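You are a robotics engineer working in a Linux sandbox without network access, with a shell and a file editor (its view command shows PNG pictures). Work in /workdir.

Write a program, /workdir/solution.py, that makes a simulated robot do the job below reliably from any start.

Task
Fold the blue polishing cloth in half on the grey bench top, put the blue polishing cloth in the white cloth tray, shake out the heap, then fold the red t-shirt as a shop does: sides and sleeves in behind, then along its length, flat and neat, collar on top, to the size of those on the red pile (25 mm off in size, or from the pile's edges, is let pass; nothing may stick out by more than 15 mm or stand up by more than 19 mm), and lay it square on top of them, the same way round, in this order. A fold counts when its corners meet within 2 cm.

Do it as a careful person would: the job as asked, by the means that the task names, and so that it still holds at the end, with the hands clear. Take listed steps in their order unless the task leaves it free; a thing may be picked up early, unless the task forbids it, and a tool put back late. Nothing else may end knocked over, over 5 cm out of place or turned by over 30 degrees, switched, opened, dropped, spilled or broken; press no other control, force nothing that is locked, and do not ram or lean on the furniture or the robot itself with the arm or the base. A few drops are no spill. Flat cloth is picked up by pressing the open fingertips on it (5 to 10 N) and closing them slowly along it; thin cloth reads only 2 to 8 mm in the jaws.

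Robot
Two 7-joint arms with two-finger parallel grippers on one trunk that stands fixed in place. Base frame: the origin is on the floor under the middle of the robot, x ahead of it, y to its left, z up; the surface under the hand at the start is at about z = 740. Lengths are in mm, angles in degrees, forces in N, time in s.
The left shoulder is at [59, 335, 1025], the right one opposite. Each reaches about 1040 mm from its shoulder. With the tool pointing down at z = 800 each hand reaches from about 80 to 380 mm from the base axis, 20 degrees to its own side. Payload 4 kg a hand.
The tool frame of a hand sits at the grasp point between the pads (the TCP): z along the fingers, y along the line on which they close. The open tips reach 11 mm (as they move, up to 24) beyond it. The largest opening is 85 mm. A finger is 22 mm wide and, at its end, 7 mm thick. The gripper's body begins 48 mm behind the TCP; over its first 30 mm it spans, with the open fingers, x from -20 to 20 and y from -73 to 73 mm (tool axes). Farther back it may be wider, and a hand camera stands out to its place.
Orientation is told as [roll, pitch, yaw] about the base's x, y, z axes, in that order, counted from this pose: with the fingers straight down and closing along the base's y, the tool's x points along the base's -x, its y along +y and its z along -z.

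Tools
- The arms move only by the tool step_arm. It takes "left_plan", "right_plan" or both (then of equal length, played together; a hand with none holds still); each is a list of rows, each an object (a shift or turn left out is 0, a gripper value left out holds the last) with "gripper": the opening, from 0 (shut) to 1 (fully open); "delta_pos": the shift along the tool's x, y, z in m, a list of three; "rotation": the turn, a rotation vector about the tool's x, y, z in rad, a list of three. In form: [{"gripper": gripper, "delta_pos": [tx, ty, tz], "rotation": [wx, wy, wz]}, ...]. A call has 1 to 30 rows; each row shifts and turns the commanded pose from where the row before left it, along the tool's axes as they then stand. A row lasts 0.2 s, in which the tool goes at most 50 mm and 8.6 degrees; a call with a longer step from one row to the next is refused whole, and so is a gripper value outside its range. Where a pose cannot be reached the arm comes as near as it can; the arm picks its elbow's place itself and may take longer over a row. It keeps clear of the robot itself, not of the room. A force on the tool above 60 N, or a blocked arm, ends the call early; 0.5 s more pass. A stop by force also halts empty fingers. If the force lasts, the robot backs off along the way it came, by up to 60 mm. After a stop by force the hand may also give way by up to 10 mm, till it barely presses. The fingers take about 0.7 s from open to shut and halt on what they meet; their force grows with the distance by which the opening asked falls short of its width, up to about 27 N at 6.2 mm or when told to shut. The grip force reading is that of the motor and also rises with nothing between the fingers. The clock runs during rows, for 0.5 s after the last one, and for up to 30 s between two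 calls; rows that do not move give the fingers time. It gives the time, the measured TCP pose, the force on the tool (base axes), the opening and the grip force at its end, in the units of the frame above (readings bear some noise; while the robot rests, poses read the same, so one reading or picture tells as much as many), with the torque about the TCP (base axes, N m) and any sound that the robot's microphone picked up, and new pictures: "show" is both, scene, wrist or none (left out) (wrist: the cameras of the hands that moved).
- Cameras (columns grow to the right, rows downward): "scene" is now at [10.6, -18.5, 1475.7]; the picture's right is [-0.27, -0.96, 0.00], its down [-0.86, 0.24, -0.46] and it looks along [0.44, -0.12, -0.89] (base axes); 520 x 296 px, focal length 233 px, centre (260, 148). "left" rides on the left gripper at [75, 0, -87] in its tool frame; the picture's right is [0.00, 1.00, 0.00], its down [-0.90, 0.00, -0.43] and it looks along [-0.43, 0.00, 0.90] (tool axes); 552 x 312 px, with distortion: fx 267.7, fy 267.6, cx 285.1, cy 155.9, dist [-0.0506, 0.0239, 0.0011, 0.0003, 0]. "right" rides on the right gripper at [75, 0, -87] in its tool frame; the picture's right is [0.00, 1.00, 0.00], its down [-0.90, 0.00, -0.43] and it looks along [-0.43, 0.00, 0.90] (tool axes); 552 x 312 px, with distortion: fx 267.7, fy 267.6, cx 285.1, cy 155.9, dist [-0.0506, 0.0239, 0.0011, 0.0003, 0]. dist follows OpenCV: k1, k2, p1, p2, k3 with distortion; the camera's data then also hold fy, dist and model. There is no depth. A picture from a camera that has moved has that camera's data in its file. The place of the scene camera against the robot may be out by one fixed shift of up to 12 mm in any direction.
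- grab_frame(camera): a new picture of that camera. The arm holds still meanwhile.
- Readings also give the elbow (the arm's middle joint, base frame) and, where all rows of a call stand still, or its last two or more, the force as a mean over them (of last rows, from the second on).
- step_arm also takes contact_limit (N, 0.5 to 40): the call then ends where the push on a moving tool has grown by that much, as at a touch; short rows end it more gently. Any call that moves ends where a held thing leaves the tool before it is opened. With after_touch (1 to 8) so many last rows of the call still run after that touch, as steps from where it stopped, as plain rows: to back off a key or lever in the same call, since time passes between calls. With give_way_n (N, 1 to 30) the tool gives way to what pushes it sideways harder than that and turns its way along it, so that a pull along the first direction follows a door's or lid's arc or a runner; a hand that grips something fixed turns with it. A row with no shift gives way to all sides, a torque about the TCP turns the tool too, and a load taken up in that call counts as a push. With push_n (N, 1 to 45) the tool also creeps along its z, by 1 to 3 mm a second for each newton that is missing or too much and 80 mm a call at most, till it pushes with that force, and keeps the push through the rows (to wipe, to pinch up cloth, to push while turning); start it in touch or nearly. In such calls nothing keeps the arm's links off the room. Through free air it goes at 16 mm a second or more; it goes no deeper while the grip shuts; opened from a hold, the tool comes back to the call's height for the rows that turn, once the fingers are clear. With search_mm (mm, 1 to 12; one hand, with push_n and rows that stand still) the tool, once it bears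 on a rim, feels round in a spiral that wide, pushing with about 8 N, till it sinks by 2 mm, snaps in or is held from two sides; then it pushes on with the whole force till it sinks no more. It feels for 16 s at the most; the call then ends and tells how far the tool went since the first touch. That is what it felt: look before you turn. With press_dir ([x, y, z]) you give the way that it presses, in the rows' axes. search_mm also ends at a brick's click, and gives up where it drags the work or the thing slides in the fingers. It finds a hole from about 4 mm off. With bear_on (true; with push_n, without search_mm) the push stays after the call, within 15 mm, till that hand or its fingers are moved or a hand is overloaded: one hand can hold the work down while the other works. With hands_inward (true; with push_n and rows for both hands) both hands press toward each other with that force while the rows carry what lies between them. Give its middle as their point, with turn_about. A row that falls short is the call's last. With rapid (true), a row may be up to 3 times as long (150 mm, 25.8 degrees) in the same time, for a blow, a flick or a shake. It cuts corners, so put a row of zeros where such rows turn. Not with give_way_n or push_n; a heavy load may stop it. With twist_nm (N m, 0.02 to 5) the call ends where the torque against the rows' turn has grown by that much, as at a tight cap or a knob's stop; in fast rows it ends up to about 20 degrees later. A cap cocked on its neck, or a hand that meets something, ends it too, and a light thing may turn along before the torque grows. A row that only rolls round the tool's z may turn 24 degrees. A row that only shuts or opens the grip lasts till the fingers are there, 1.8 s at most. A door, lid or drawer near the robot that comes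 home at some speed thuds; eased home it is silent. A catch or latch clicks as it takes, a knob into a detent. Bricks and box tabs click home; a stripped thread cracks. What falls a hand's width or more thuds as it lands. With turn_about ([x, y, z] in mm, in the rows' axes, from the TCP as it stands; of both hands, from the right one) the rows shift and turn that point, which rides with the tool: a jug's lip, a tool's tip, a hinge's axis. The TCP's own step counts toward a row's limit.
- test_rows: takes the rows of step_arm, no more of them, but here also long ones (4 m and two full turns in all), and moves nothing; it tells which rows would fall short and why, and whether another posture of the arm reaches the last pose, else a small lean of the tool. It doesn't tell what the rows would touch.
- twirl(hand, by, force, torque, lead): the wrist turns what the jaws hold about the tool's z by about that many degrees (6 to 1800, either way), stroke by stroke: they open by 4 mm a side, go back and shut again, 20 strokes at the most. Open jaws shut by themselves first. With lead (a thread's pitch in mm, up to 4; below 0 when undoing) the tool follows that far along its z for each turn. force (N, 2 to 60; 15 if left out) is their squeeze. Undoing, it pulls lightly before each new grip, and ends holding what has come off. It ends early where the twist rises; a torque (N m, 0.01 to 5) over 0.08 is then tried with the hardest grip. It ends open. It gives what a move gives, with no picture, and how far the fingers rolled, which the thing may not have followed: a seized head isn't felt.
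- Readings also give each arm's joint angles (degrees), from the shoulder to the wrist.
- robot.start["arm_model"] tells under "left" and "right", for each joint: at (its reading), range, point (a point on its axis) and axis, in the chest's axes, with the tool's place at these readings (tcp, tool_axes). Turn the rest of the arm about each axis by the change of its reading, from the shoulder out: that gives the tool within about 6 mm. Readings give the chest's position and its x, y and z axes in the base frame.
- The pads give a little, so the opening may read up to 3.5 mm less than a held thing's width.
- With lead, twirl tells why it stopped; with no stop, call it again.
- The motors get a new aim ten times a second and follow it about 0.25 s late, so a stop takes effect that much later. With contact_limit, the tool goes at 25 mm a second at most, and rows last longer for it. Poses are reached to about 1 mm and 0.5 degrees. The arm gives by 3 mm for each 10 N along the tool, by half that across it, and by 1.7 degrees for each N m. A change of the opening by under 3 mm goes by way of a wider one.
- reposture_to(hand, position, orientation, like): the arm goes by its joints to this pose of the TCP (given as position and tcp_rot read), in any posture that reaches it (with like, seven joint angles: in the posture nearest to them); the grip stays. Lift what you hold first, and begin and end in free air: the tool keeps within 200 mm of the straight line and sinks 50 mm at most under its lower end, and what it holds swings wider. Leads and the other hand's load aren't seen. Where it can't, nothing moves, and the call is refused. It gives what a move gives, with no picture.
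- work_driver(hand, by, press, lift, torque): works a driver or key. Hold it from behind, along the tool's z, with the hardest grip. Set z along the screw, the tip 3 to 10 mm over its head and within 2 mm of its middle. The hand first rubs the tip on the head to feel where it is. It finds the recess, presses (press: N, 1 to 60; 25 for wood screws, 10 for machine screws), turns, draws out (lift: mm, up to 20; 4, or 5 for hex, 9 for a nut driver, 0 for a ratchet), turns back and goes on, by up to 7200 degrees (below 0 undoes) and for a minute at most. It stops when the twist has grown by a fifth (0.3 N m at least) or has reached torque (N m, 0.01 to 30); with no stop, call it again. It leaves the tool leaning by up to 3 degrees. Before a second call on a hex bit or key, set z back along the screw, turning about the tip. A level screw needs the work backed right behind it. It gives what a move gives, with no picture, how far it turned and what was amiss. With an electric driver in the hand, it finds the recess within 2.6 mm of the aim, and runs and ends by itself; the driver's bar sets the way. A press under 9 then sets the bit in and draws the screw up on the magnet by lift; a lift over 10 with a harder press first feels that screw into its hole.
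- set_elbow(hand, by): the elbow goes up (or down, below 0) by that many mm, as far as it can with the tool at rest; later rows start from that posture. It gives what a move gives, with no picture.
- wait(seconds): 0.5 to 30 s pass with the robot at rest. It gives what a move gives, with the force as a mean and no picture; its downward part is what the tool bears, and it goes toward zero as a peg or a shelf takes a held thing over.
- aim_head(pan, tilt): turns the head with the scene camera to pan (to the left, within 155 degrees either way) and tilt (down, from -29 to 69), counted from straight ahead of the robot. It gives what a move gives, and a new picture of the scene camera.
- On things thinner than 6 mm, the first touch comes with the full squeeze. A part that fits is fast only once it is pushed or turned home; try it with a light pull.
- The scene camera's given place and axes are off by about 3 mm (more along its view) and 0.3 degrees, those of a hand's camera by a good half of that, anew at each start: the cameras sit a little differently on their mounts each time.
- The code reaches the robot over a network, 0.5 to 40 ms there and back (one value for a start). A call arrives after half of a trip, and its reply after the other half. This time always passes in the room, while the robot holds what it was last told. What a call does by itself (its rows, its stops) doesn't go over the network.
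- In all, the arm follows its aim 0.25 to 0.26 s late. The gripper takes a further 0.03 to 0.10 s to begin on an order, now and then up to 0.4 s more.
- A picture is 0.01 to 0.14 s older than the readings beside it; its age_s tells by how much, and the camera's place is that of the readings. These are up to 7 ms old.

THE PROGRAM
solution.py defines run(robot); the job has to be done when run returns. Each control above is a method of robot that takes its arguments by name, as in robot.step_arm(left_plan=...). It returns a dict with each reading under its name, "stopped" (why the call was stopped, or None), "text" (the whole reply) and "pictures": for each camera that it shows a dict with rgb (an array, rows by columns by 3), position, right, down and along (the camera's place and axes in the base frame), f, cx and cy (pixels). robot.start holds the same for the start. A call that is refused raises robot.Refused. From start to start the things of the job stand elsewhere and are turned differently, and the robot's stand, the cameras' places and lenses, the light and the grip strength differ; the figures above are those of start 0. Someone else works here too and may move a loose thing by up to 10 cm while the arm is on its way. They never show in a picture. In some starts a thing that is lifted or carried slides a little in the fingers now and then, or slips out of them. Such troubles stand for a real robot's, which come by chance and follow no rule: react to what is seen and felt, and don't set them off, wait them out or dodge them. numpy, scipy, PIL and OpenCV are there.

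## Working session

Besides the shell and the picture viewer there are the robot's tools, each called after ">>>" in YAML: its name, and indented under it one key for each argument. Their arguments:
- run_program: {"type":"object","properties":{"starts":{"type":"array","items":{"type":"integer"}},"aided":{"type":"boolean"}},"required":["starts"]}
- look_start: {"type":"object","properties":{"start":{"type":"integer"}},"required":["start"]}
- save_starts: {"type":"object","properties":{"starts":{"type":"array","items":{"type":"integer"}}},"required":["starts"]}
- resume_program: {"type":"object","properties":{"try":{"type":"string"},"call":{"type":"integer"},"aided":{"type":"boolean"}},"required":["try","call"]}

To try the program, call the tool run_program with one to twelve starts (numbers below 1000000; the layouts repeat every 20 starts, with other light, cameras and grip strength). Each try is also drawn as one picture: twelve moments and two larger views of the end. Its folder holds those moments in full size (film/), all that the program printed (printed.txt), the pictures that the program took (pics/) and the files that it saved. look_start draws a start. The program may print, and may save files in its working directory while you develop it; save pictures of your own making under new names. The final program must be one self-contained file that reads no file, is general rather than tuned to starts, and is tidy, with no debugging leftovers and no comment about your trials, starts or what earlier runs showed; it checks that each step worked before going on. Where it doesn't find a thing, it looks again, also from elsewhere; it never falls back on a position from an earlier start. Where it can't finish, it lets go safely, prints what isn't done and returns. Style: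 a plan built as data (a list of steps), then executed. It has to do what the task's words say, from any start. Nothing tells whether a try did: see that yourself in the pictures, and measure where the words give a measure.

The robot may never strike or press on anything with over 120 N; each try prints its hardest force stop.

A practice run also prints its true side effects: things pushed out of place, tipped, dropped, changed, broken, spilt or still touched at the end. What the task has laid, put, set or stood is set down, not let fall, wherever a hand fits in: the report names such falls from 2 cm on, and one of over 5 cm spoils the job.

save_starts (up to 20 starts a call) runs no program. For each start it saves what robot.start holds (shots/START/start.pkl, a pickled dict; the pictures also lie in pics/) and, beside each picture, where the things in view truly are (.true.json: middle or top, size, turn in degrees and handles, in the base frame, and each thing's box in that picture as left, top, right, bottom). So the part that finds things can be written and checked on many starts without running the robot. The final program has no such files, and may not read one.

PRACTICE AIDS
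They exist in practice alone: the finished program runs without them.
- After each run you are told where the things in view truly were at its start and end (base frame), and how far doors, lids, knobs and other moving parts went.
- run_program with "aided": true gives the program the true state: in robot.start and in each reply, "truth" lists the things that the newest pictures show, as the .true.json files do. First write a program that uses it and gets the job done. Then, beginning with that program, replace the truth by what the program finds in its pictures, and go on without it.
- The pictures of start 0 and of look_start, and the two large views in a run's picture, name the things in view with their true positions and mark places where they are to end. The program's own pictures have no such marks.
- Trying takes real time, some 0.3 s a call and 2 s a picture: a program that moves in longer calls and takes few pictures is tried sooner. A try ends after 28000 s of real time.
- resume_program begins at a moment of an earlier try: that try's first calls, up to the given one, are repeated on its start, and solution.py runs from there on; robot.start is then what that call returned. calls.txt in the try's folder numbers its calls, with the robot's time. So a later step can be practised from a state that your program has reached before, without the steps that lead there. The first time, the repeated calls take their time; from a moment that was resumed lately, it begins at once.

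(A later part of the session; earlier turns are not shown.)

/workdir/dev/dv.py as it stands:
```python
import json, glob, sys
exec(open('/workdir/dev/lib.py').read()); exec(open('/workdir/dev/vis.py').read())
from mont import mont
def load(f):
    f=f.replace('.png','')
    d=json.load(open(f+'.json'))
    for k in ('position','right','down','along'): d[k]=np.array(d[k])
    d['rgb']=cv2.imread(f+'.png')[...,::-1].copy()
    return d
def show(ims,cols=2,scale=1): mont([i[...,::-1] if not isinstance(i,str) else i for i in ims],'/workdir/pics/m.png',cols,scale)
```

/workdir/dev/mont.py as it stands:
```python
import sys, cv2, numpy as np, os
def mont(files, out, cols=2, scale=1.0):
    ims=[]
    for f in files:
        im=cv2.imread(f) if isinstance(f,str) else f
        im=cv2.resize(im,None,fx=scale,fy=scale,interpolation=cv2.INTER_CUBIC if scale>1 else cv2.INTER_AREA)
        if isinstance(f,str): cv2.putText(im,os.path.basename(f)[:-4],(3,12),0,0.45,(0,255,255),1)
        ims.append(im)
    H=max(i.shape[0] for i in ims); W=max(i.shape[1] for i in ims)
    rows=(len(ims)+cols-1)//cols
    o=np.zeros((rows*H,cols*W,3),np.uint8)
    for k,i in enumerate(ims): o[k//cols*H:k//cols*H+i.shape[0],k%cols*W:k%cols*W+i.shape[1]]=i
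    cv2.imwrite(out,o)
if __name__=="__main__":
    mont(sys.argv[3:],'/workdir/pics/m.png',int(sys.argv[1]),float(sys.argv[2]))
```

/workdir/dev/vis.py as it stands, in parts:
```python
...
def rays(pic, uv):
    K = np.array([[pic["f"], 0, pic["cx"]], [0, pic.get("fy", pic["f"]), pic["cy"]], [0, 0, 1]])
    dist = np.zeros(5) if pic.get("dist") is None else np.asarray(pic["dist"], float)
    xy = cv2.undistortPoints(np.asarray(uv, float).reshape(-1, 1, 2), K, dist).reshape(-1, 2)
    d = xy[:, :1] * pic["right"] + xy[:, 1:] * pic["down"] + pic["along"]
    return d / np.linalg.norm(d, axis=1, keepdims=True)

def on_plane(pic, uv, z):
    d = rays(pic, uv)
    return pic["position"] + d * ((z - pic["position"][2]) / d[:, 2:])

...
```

```bash
cd /workdir; cut -c1-200 runs/006_start0/log.txt | sed -E 's/ j\[[^]]*\]//g'; for i in 1 2 3; do echo == $i; grep -E "RESULT|!|REFUSED|cost|o[0-9]\.[0-9]" runs/006_start$i/log.txt | sed -E 's/ j\[[^]]*\]//g'; done;  python3 dev/mont.py 6 0.55 $(for i in 0 1 2 3; do ls runs/006_start$i/pics/*left.png | sed -n '3,6p;8,9p'; done)
```

```text
[1 6s t=5.9] begin/reposture reposture_to | l [719,395,871.0] F[0.0,0.3,-0.2] o85.5
[2 9s t=9.6] pinch/begin 12 | r [716,178,876.0] F[0.2,-0.3,0.4] o50.4
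[3 12s t=11.3] _run_code/pinch 5 | l [720,395,762.3] F[-0.3,-1.1,4.2] o50.0 | r [716,177,764.7] F[-0.1,-0.8,0.6] o50.8
[4 14s t=12.0] _run_code/pinch 1 | l [720,395,762.2] F[-1.3,-1.0,7.6] o50.0 | r [716,178,763.9] F[0.5,0.1,3.2] o50.8
[5 16s t=12.8] _run_code/pinch 1 | l [720,395,762.3] F[0.1,0.2,5.7] o50.0 | r [717,178,763.7] F[0.4,-2.1,5.4] o50.8
[6 30s t=16.5] _run_code/pinch 9 | l [720,395,765.7] F[1.0,-0.6,5.8] o2.4 | r [717,177,766.5] F[0.8,0.6,5.0] o1.9
[7 37s t=18.0] _run_module_as_main/_run_code 5 | l [720,395,888.0] F[0.5,0.4,-0.5] o2.4 | r [714,177,892.3] F[0.3,0.3,-1.3] o1.9
[8 58s t=21.9] _run_module_as_main/_run_code 16 | l [622,234,766.6] F[0.5,-0.2,0.0] o2.4 | r [623,21,771.8] F[-0.8,1.0,3.5] o1.9
[9 81s t=25.0] _run_code/release 9 | l [574,236,888.9] F[0.6,-0.6,-0.4] o20.0 | r [573,20,889.4] F[-0.2,-0.3,0.6] o19.9
[10 84s t=29.0] begin/reposture reposture_to | l [630,130,929.8] F[-0.8,0.2,0.3] o20.0
[11 86s t=31.9] _run_code/begin 8 | r [552,-249,1051.9] F[0.7,0.1,-0.3] o84.6
[12 87s t=None] _run_code/report grab_frame 
    ! taken
RESULT bench [-31.  23.  -1.] [ 8. 19. -3.] [[712.0, -7.0, 744.0], [729.0, 257.0, 741.0], [624.0, 252.0, 742.0], [621.0, 10.0, 759.0]] 769.0
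[13 90s t=35.3] begin/reposture reposture_to | l [627,227,873.6] F[0.6,0.6,0.0] o20.0
[14 96s t=45.6] begin/reposture reposture_to | r [625,36,874.8] F[-0.2,-1.1,-0.4] o84.6
[15 99s t=47.2] _run_code/pinch 5 | l [629,226,764.4] F[0.3,-1.2,0.4] o37.7 | r [624,34,764.2] F[0.0,0.2,2.6] o37.4
[16 102s t=47.9] _run_code/pinch 1 | l [629,226,764.0] F[-0.4,0.0,4.0] o37.7 | r [624,34,764.1] F[-1.2,-1.1,6.5] o38.0
[17 105s t=48.6] _run_code/pinch 1 | l [629,226,764.0] F[-0.6,1.2,7.8] o38.0 | r [624,34,764.1] F[-1.1,-1.3,6.7] o38.0
[18 113s t=50.5] _run_code/pinch 7 | l [647,225,765.9] F[-2.0,-0.1,8.6] o6.9 | r [643,35,765.7] F[-0.8,-0.5,5.3] o3.7
[19 120s t=52.1] _run_module_as_main/_run_code 5 | l [646,227,891.6] F[0.3,0.3,0.6] o2.4 | r [643,34,889.9] F[0.3,-0.3,-0.8] o2.9
[20 131s t=55.6] _run_module_as_main/_run_code 15 | l [405,322,776.5] F[-0.3,0.8,0.1] o2.4 | r [371,135,775.3] F[-0.6,-0.5,-0.3] o2.9
[21 134s t=57.9] _run_module_as_main/_run_code 8 | l [382,326,894.0] F[0.3,-0.5,-0.3] o24.4 | r [345,140,893.1] F[-0.2,0.4,-0.2] o24.1
[22 137s t=61.6] _run_code/begin 11 | l [468,221,931.1] F[0.3,0.1,0.4] o85.3 | r [548,-250,1051.1] F[0.2,0.0,0.9] o84.6
[23 138s t=None] _run_code/report grab_frame 
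    ! taken
RESULT tray [ 4. 30. -3.] [55. 18.  1.] [[493.0, 99.0, 746.0], [524.0, 346.0, 745.0], [401.0, 348.0, 753.0], [356.0, 114.0, 745.0]] 764.0
== 1
[5 20s t=9.3] _run_code/pinch 7 | l [721,396,765.7] F[-0.6,-0.5,7.4] o2.4 | r [715,176,766.4] F[-1.3,0.1,6.9] o1.9
[6 27s t=11.0] _run_module_as_main/_run_code 5 | l [719,396,897.8] F[-0.1,0.1,0.2] o2.4 | r [715,177,895.9] F[0.0,0.7,-1.0] o1.9
[7 48s t=14.8] _run_module_as_main/_run_code 16 | l [624,236,765.5] F[-0.8,-0.4,-0.3] o2.4 | r [623,19,769.6] F[0.3,0.8,1.6] o1.9
    ! taken
RESULT bench [ 2. 12. -2.] [13. 10. -2.] [[623.0, 10.0, 756.0], [742.0, 9.0, 741.0], [751.0, 259.0, 741.0], [626.0, 252.0, 748.0]] 763.0
   plan cost 216.9
[17 103s t=41.2] _run_code/pinch 6 | l [642,227,770.5] F[-1.2,0.5,12.5] o2.9 | r [638,34,765.6] F[-0.8,-1.2,5.4] o6.7
[18 111s t=42.8] _run_module_as_main/_run_code 5 | l [638,226,898.9] F[0.4,-0.3,0.2] o2.1 | r [637,34,898.1] F[0.0,0.6,-0.6] o2.4
[19 125s t=46.7] _run_module_as_main/_run_code 16 | l [330,308,798.8] F[-0.5,0.5,0.1] o2.1 | r [364,121,790.1] F[-0.2,0.3,0.2] o2.4 
    ! left short: row 15 (row 15: joint 4 at its end ; short by 17.0 mm and 1.0 degrees)
    ! left short: row 1 (row 1: joint 4 at its end ; short by 18.0 mm and 1.0 degrees)
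   plan cost 32.4
    ! taken
RESULT tray [-28.  11.  -1.] [-12.  18.   0.] [[351.0, 94.0, 755.0], [459.0, 109.0, 745.0], [419.0, 354.0, 746.0], [308.0, 337.0, 745.0]] 764.0
== 2
[5 50s t=17.1] _run_code/pinch 12 | l [720,395,765.7] F[1.3,-0.8,6.4] o5.1 | r [718,174,765.6] F[0.7,-1.1,5.4] o5.4
[6 59s t=18.8] _run_module_as_main/_run_code 5 | l [720,394,880.1] F[-0.9,-0.4,0.2] o3.6 | r [714,175,880.9] F[0.8,0.1,-0.8] o3.1
[7 90s t=22.6] _run_module_as_main/_run_code 16 | l [624,234,766.7] F[-0.1,-0.6,0.4] o3.4 | r [623,19,768.6] F[-0.3,0.6,0.9] o3.1
    ! taken
RESULT bench [-1.  2. -1.] [-12.   2.  -1.] [[623.0, 8.0, 763.0], [731.0, 4.0, 742.0], [733.0, 255.0, 741.0], [623.0, 251.0, 741.0]] 765.0
[14 157s t=42.5] _run_code/pinch 7 | l [627,227,769.3] F[-1.8,0.0,11.0] o7.8 | r [628,34,766.1] F[1.1,0.5,5.2] o7.3
[15 164s t=44.1] _run_module_as_main/_run_code 5 | l [644,226,890.4] F[0.4,-0.1,0.5] o2.4 | r [644,35,890.2] F[-0.2,-0.6,-0.5] o3.8
[16 181s t=48.4] _run_module_as_main/_run_code 16 | l [413,351,777.7] F[2.1,-0.6,11.4] o2.9 | r [356,169,778.1] F[0.0,0.0,4.2] o3.8
    ! taken
RESULT tray [  0. -13.   0.] [-92.  60.   0.] [[433.0, 113.0, 745.0], [515.0, 347.0, 745.0], [415.0, 377.0, 747.0], [337.0, 154.0, 759.0]] 776.0
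== 3
[6 33s t=16.5] _run_code/pinch 9 | l [722,395,765.6] F[0.6,0.7,7.6] o2.4 | r [716,177,766.6] F[-0.1,-0.1,6.4] o1.8
[7 43s t=18.8] _run_module_as_main/_run_code 5 | l [720,394,889.1] F[0.1,-0.4,0.3] o2.4 | r [717,175,891.7] F[-0.4,1.7,-0.2] o1.8
[8 66s t=22.6] _run_module_as_main/_run_code 16 | l [622,234,767.4] F[0.7,-1.7,0.4] o2.4 | r [625,19,771.7] F[-1.3,0.7,3.8] o1.8
    ! taken
RESULT bench [ 5. 23. -2.] [35. 22.  0.] [[616.0, 5.0, 741.0], [752.0, 12.0, 741.0], [749.0, 261.0, 741.0], [622.0, 250.0, 741.0]] 758.0
[16 112s t=43.7] _run_code/pinch 7 | l [635,225,766.9] F[-1.0,0.1,-1.2] o0.1 | r [630,30,766.8] F[0.3,-1.5,0.8] o1.8
[17 118s t=45.4] _run_module_as_main/_run_code 5 | l [635,225,893.8] F[-0.7,-0.5,0.4] o0.1 | r [630,31,892.2] F[0.1,1.0,0.1] o1.8
[18 130s t=48.8] _run_module_as_main/_run_code 14 | l [361,336,772.1] F[0.3,0.6,0.1] o0.1 | r [397,146,775.7] F[0.1,0.3,1.7] o1.8
    ! taken
RESULT tray [22.  5. -2.] [ 0. 32.  0.] [[391.0, 127.0, 757.0], [615.0, 150.0, 741.0], [557.0, 263.0, 744.0], [393.0, 190.0, 761.0]] 782.0
```

View /workdir/pics/m.png

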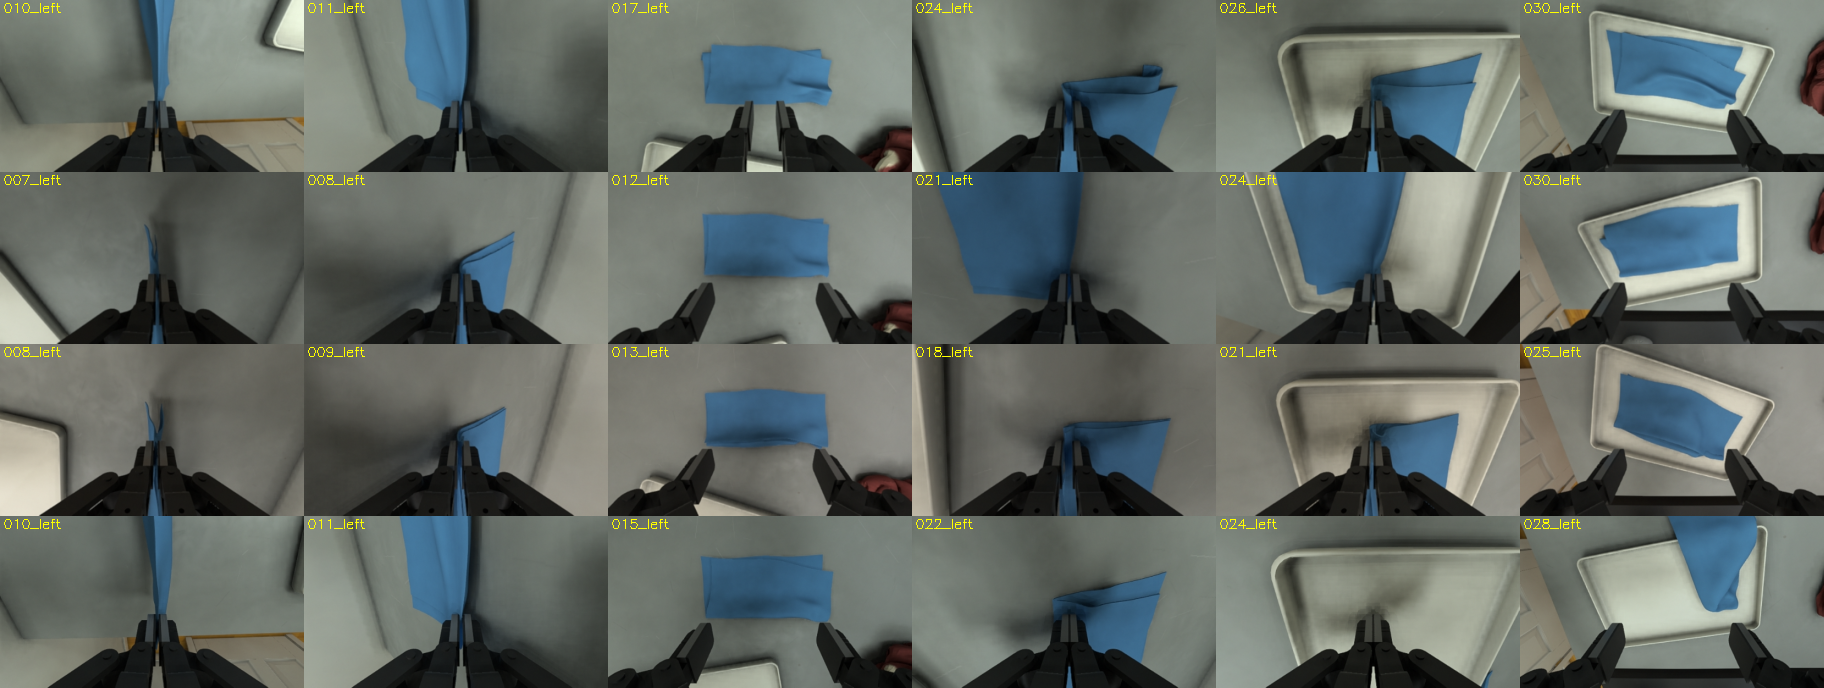

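```bash
cd /workdir/dev; cat > t2.py <<'EOF'
from dv import *
A=load('../runs/004_start0/pics/028_scene');B=load('../runs/004_start0/pics/021_right')
print(A['position'],B['position'])
print('floor line',on_plane(A,[[70,241],[95,241],[30,290]],0))
def tri(a,ua,b,ub):
    d1,d2=rays(a,ua)[0],rays(b,ub)[0]
    t=np.linalg.lstsq(np.c_[d1,-d2],b['position']-a['position'],rcond=None)[0]
    return a['position']+t[0]*d1,b['position']+t[1]*d2
print('bracket foot',tri(A,[242,88],B,[217,36]))
for X in (1050,1100,1150):
    d=rays(A,[[203,36],[465,36]]); P=A['position']+d*((X-A['position'][0])/d[:,:1]); print(X,P.ravel(), on_plane(A,[[194,49],[502,49]],P[0,2]).ravel())
show([A['rgb'][:130,170:],B['rgb'][:130,100:450]],2,2)
EOF
python3 t2.py
```

```text
[  41.9   -0.1 1516.8] [ 493.1 -345.3 1426.7]
floor line [[1038.5 1374.     0. ]
 [1038.3 1193.    -0. ]
 [ 708.  1396.1    0. ]]
bracket foot (array([ 989. ,   74.7, 1162.7]), array([ 987.2,   73.5, 1157.7]))
1050 [1050.   224.2 1352.5 1050.  -812.3 1352.3] [ 820.9  206.8 1352.5  820.  -762.3 1352.5]
1100 [1100.   235.3 1344.3 1100.  -852.6 1344.1] [ 859.6  217.1 1344.3  858.6 -800.1 1344.3]
1150 [1150.   246.5 1336.1 1150.  -892.9 1336. ] [ 898.2  227.3 1336.1  897.2 -838.  1336.1]
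```

View /workdir/pics/m.png

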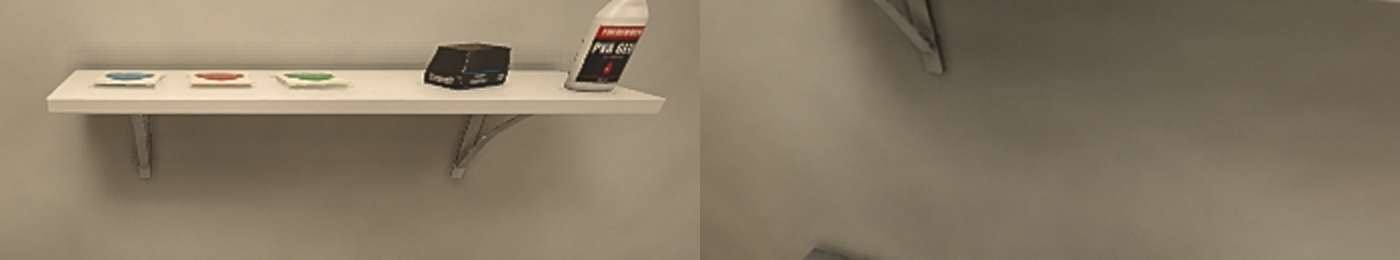

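```bash
cd /workdir && ls . src dev runs && cat src/a_head.py src/b_motion.py
```

```text
.:
dev
pics
runs
shots
solution.py
src
start0

dev:
base0.py
dbg.py
dv.py
e2.py
e3.py
e4.py
fake.py
k1.py
k2.py
lib.py
mont.py
t1.py
t2.py
vis.py

runs:
002_start1
003_start0
004_start0
004_start2
004_start4
004_start6
005_start0
005_start1
005_start10
005_start11
005_start2
005_start3
005_start4
005_start5
005_start6
005_start7
005_start8
005_start9
006_start0
006_start1
006_start2
006_start3

src:
a_head.py
b_motion.py
import itertools

import cv2
import numpy as np
from scipy import ndimage, optimize
from scipy.spatial import cKDTree
from scipy.spatial.transform import Rotation as Rot

HANDS = ("left", "right")
SIDE = {"left": 1.0, "right": -1.0}
OTHER = {"left": "right", "right": "left"}
AHEAD, LEFT, UP = np.eye(3)
FINGERS_DOWN = np.diag([-1.0, 1.0, -1.0])
BENCH_Z = 740.0
WIDE = 85.0


class Failed(Exception):
    """A step did not work."""


# ---------------------------------------------------------------- geometry

def vec(*v):
    return np.array(v, float)


def norm(v):
    return float(np.linalg.norm(v))


def unit(v):
    return np.asarray(v, float) / max(norm(v), 1e-9)


def at(p, z=BENCH_Z):
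    return vec(p[0], p[1], z)


def flat(v):
    return unit(at(v, 0.0))


def across(v):
    """The level direction a quarter turn to the left of v."""
    return vec(-v[1], v[0], 0.0)


def heading(v):
    return float(np.degrees(np.arctan2(v[1], v[0])))


def toward(angle):
    return vec(np.cos(np.radians(angle)), np.sin(np.radians(angle)), 0.0)


def wrap(angle, period=360.0):
    return (angle + period / 2) % period - period / 2


def turn(axis, angle):
    return Rot.from_rotvec(unit(axis) * np.radians(angle)).as_matrix()


def blend(R0, R1, s):
    return R0 @ Rot.from_rotvec(Rot.from_matrix(R0.T @ R1).as_rotvec() * s).as_matrix()


def aim(azimuth=0.0, tilt=0.0, spin=0.0):
    """Tool axes with the fingers leaning by tilt toward azimuth and closing across that way."""
    return Rot.from_euler("ZYZ", [azimuth, -tilt, 180 + spin], degrees=True).as_matrix() @ FINGERS_DOWN


def tip_reach(opening):
    """How far the fingertips stand beyond the TCP at this opening."""
    return 24.2 - 57.15 * (1 - np.sqrt(1 - ((opening / 2 - 6) / 57.15) ** 2))


def tips_at(p, R, opening=0.0):
    """The pose that has the fingertips centred over p and their lowest edge at its height."""
    tcp = p - tip_reach(opening) * R[:, 2] + 7 * at(R[:, 0], 0) * np.clip(5 * R[2, 0], -1, 1)
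    tcp[2] += 13 * abs(R[2, 0]) + (opening / 2 + 7) * abs(R[2, 1])
    return tcp, R, opening


# ---------------------------------------------------------------- arms

class Chain:
    """Kinematics of one arm."""

    UPPER, FORE, TOOL = 421.0, 314.5, 309.5
    RADII = np.array([55] * 6 + [48] * 4 + [50] * 4 + [42, 16, 32, 36], float)

    def __init__(self, start, hand):
        model = start["arm_model"][hand]
        chest = vec(*start["chest position"])
        self.side = SIDE[hand]
        self.q0 = np.radians(model["at"])
        self.low, self.high = np.radians(model["range"]).T
        self.points = np.array(model["point"]) + chest
        self.axes = np.array([unit(a) for a in model["axis"]])
        self.skew = np.array([np.cross(np.eye(3), a) for a in self.axes])
        self.tcp = np.array(model["tcp"]) + chest
        self.R = Rot.from_matrix(np.array(model["tool_axes"]).T).as_matrix()
        self.shoulder = at(self.points[0], self.points[1][2])

    def forward(self, q):
        d = (q - self.q0)[:, None, None]
        turns = np.eye(3) + np.sin(d) * self.skew + (1 - np.cos(d)) * (self.skew @ self.skew)
        R, t = np.eye(3), np.zeros(3)
        points, axes = np.empty((7, 3)), np.empty((7, 3))
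        for i in range(7):
            points[i], axes[i] = R @ self.points[i] + t, R @ self.axes[i]
            R = R @ turns[i]
            t = points[i] - R @ self.points[i]
        return R @ self.tcp + t, R @ self.R, points, axes

    def follow(self, q, p, R, rounds=5):
        """The joints after the least motion from q to the pose, and by how many mm it is missed."""
        for i in range(rounds + 1):
            p1, R1, points, axes = self.forward(q)
            D = R @ R1.T
            e = np.r_[(p - p1) / 300, (D[2, 1] - D[1, 2]) / 2, (D[0, 2] - D[2, 0]) / 2, (D[1, 0] - D[0, 1]) / 2]
            if norm(e) < 2e-3 or i == rounds:
                return q, 300 * norm(e)
            a, r = axes.T, (p1 - points).T / 300
            J = np.vstack([a[[1, 2, 0]] * r[[2, 0, 1]] - a[[2, 0, 1]] * r[[1, 2, 0]], a])
            q = np.clip(q + J.T @ np.linalg.solve(J @ J.T + 1e-3 * np.eye(6), e), self.low, self.high)

    def postures(self, p, R):
        """Joint angles that reach the pose, for several places of the elbow."""
        span = p - self.TOOL * R[:, 2] - self.shoulder
        d, axis = norm(span), unit(span)
        if not 240 < d < self.UPPER + self.FORE - 2:
            return []
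        along = (d * d + self.UPPER ** 2 - self.FORE ** 2) / (2 * d)
        found = []
        for swivel in (-25, 1, 20, 40, 60, 80, 100):
            out = turn(axis, -self.side * swivel) @ unit(UP - axis * axis[2])
            upper = along * axis + np.sqrt(self.UPPER ** 2 - along ** 2) * out
            z, fore = unit(upper), unit(span - upper)
            y = unit(np.cross(z, fore))
            a = Rot.from_matrix(np.c_[np.cross(y, z), y, z]).as_euler("ZYZ")
            wrist = np.c_[np.cross(y, fore), y, fore].T @ R @ np.diag([-1.0, -1.0, 1.0])
            b = Rot.from_matrix(wrist).as_euler("ZYZ")
            for c in (b, b * (1, -1, 1) + (np.pi, 0, np.pi)):
                s = self.side
                q = wrap(vec(-s * a[0], a[1], s * a[2], np.arccos(z @ fore), s * c[0], c[1], s * c[2]), 2 * np.pi)
                q, miss = self.follow(q, p, R, 12)
                if miss < 2:
                    found.append(q)
        return found

    def spheres(self, q):
        """Centres of spheres (sized as in RADII) that cover the arm, the gripper and its camera."""
        p, R, points, _ = self.forward(q)
        elbow, wrist = points[3], p - self.TOOL * R[:, 2]
        tool = np.array([[0, 0, -309], [0, 0, -245], [0, 0, -185], [0, 0, -125], [0, 0, -65], [0, 0, -5],
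                         [75, 0, -100], [55, 0, -170]], float)
        return np.vstack([np.linspace(self.shoulder, elbow, 6), np.linspace(elbow, wrist, 6)[1:-1], p + tool @ R.T])

    def strain(self, qs, balls):
        """How near a run of postures comes to the joints' ends, the bench, the wall and the trunk."""
        room = np.degrees(np.minimum(qs - self.low, self.high - qs)).min(0)
        cost = (np.maximum(0, 1 - room / vec(20, 10, 20, 5, 20, 8, 20)) ** 2).sum() * 30
        body = np.delete(balls, 15, 1)
        radii = np.delete(self.RADII, 15)
        cost += max(0, BENCH_Z + 45 - (body[:, :12, 2] - radii[:12]).min())
        cost += max(0, BENCH_Z + 15 - (body[:, 15:, 2] - radii[15:]).min())
        cost += max(0, (body[..., 0] + radii).max() - 985)
        cost += max(0, 110 - (np.hypot(body[:, 2:, 0], body[:, 2:, 1]) - radii[2:]).min())
        return cost + np.abs(np.diff(qs, axis=0)).max(1).sum() * 0.6


def leg(speed=48.0, rows=1, **poses):
    """A straight piece of a path: per hand (position, axes, opening); speed is in mm a row."""
    return {"speed": speed, "rows": rows, "poses": poses}


def between(a, b, s):
    return a[0] + (b[0] - a[0]) * s, blend(a[1], b[1], s), a[2] + (b[2] - a[2]) * s


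def degrees_apart(R0, R1):
    return np.degrees(np.arccos(np.clip((np.trace(R0.T @ R1) - 1) / 2, -1, 1)))


class Arms:
    """Moves both hands along paths of absolute poses. A gripper works as well turned by half a turn
    about its fingers; self.half says for each hand which way round it is used at present."""

    HALF = np.diag([-1.0, -1.0, 1.0])
    JOINT_STEP = np.radians(9.5)

    def __init__(self, robot):
        self.robot = robot
        self.last = robot.start
        self.chain = {h: Chain(robot.start, h) for h in HANDS}
        self.half = {h: np.eye(3) for h in HANDS}
        self.pose = {}
        for h in HANDS:
            self.adopt(h, 0.0 if self.last[h + "_finger_force"] > 10 else min(WIDE, self.opening(h)))

    def opening(self, h):
        return self.last[h + "_opening"]

    def force(self, h):
        return vec(*self.last.get(h + "_mean force", self.last[h + "_wrist_force"]))

    def joints(self, h):
        return np.radians(self.last[h + "_joint angles"])

    def position(self, h):
        return vec(*self.last[h + "_position"])

    def adopt(self, h, opening):
        R = Rot.from_euler("xyz", self.last[h + "_tcp_rot"], degrees=True).as_matrix() @ FINGERS_DOWN
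        self.pose[h] = (self.position(h), R @ self.half[h], opening)

    def shifted(self, h, by=0.0, opening=None):
        p, R, w = self.pose[h]
        return p + by, R, w if opening is None else opening

    def call(self, name, **arguments):
        reply = getattr(self.robot, name)(**arguments)
        if "left_position" in reply:
            self.last = reply
        return reply

    @staticmethod
    def pieces(start, legs, most_turn=8.4):
        """For each leg: its first poses, its last poses and the number of rows that it needs."""
        for piece in legs:
            end = {**start, **piece["poses"]}
            need = max(max(norm(end[h][0] - start[h][0]) / piece["speed"],
                           degrees_apart(start[h][1], end[h][1]) / most_turn) for h in HANDS)
            yield start, end, max(piece["rows"], int(np.ceil(need - 1e-6)))
            start = end

    def rows(self, legs, rapid=False):
        """The poses row by row, slowed where a joint would have to turn too fast."""
        q = {h: self.joints(h) for h in HANDS}
        rows = []
        for start, end, n in self.pieces(dict(self.pose), legs, 25.0 if rapid else 8.4):
            grid = np.linspace(0, 1, 2 * n + 1)
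            time = np.full(2 * n, 0.5)
            for h in HANDS:
                if start[h] is not end[h] and not rapid:
                    for i, s in enumerate(grid):
                        p, R, _ = between(start[h], end[h], s)
                        before, q[h] = q[h], self.chain[h].follow(q[h], p, R @ self.half[h])[0]
                        if i:
                            time[i - 1] = max(time[i - 1], min(4, np.abs(q[h] - before).max() / self.JOINT_STEP))
            clock = np.r_[0, np.cumsum(time)]
            for t in np.linspace(0, clock[-1], int(np.ceil(clock[-1] - 1e-6)) + 1)[1:]:
                rows.append({h: between(start[h], end[h], np.interp(t, clock, grid)) for h in HANDS})
        return rows

    def go(self, *legs, show=None, **options):
        """Runs the legs. Returns the reason if the robot stopped on the way."""
        hands = [h for h in HANDS if any(h in piece["poses"] for piece in legs)]
        rows = self.rows(legs, options.get("rapid", False))
        for first in range(0, len(rows), 30):
            plans = {h + "_plan": [] for h in hands}
            for row in rows[first:first + 30]:
                for h in hands:
                    (p0, R0, _), (p1, R1, opening) = self.pose[h], row[h]
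                    R0, R1 = R0 @ self.half[h], R1 @ self.half[h]
                    plans[h + "_plan"].append({"gripper": float(np.clip(opening / WIDE, 0, 1)),
                                               "delta_pos": (R0.T @ (p1 - p0) / 1000).tolist(),
                                               "rotation": Rot.from_matrix(R0.T @ R1).as_rotvec().tolist()})
                    self.pose[h] = row[h]
            pictures = {"show": show} if show and first + 30 >= len(rows) else {}
            reply = self.call("step_arm", **plans, **options, **pictures)
            for h in HANDS:
                astray = norm(self.position(h) - self.pose[h][0]) > 4 + 1.5 * norm(self.force(h))
                if reply["stopped"]:
                    self.adopt(h, 0.0 if self.opening(h) < 12 or reply[h + "_finger_force"] > 15 else self.opening(h))
                elif astray:
                    self.adopt(h, self.pose[h][2])
            if reply["stopped"]:
                return reply["stopped"]
        return None

    def options(self, h, legs, free):
        """Ways for one arm to run the legs, as (cost, half turn, posture to begin in, spheres)."""
        chain = self.chain[h]
        parts = [[between(a[h], b[h], s) for s in np.linspace(0, 1, n + 1)[1:]]
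                 for a, b, n in self.pieces(dict(self.pose), [{**x, "speed": 60.0, "rows": 1} for x in legs], 12.0)]
        lead, rest = parts[0], sum(parts[1:], [])

        def trace(q, poses, half):
            qs, worst = [q], 0.0
            for p, R, _ in poses:
                if worst < 40:
                    q, miss = chain.follow(q, p, R @ half)
                    worst = max(worst, miss)
                qs.append(q)
            return qs, worst

        now, found = self.joints(h), []
        starts = [(self.half[h], None)]
        if free and h in legs[0]["poses"]:
            starts += [(half, q) for half in (np.eye(3), self.HALF)
                       for q in chain.postures(lead[-1][0], lead[-1][1] @ half)]
        for half, q in starts:
            if q is None:
                qs, miss = trace(now, lead + rest, half)
            else:
                qs, miss = trace(q, rest, half)
                qs = list(np.linspace(now, q, len(lead) + 1))[:-1] + qs
            balls = np.array([chain.spheres(x) for x in qs])
            cost = chain.strain(np.array(qs), balls[1:]) + 5 * max(0, miss - 2) + (0 if q is None else 2)
            found.append((cost, half, q, balls[len(lead):]))
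        return sorted(found, key=lambda option: option[0])[:10]

    def choose(self, legs, free=HANDS):
        """The cost of the best pair of ways for both arms, and that pair."""
        best = None
        for pair in itertools.product(*(self.options(h, legs, h in free) for h in HANDS)):
            gaps = np.linalg.norm(pair[0][3][:, :, None] - pair[1][3][:, None], axis=-1)
            gap = (gaps - Chain.RADII[:, None] - Chain.RADII).min()
            cost = pair[0][0] + pair[1][0] + 30 * max(0, 1 - gap / 50) ** 2
            if best is None or cost < best[0]:
                best = cost, dict(zip(HANDS, pair))
        return best

    def begin(self, legs, free=HANDS, show=None):
        """Runs the first leg, through free air, into postures from which all the others can follow."""
        cost, ways = self.choose(legs, free)
        first = legs[0]["poses"]
        waiting = [h for h in first if ways[h][2] is not None]
        direct = {h: first[h] for h in first if h not in waiting}
        waiting = [h for h in waiting if not self.reposture(h, first[h], *ways[h][1:3])]
        if direct:
            self.go(leg(**direct))
        for h in waiting:
            self.reposture(h, first[h], *ways[h][1:3])
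        if show or any(norm(self.position(h) - first[h][0]) > 4 for h in first):
            self.go(legs[0], show=show)
        if any(norm(self.position(h) - first[h][0]) > 25 for h in first):
            raise Failed("a hand cannot get to its place")
        return cost

    def reposture(self, h, pose, half, q):
        angles = Rot.from_matrix(pose[1] @ half @ FINGERS_DOWN).as_euler("xyz", degrees=True)
        try:
            self.call("reposture_to", hand=h, position=pose[0].tolist(), orientation=angles.tolist(),
                      like=np.degrees(q).tolist())
        except self.robot.Refused:
            return False
        self.half[h] = half
        self.adopt(h, self.pose[h][2])
        return True
```

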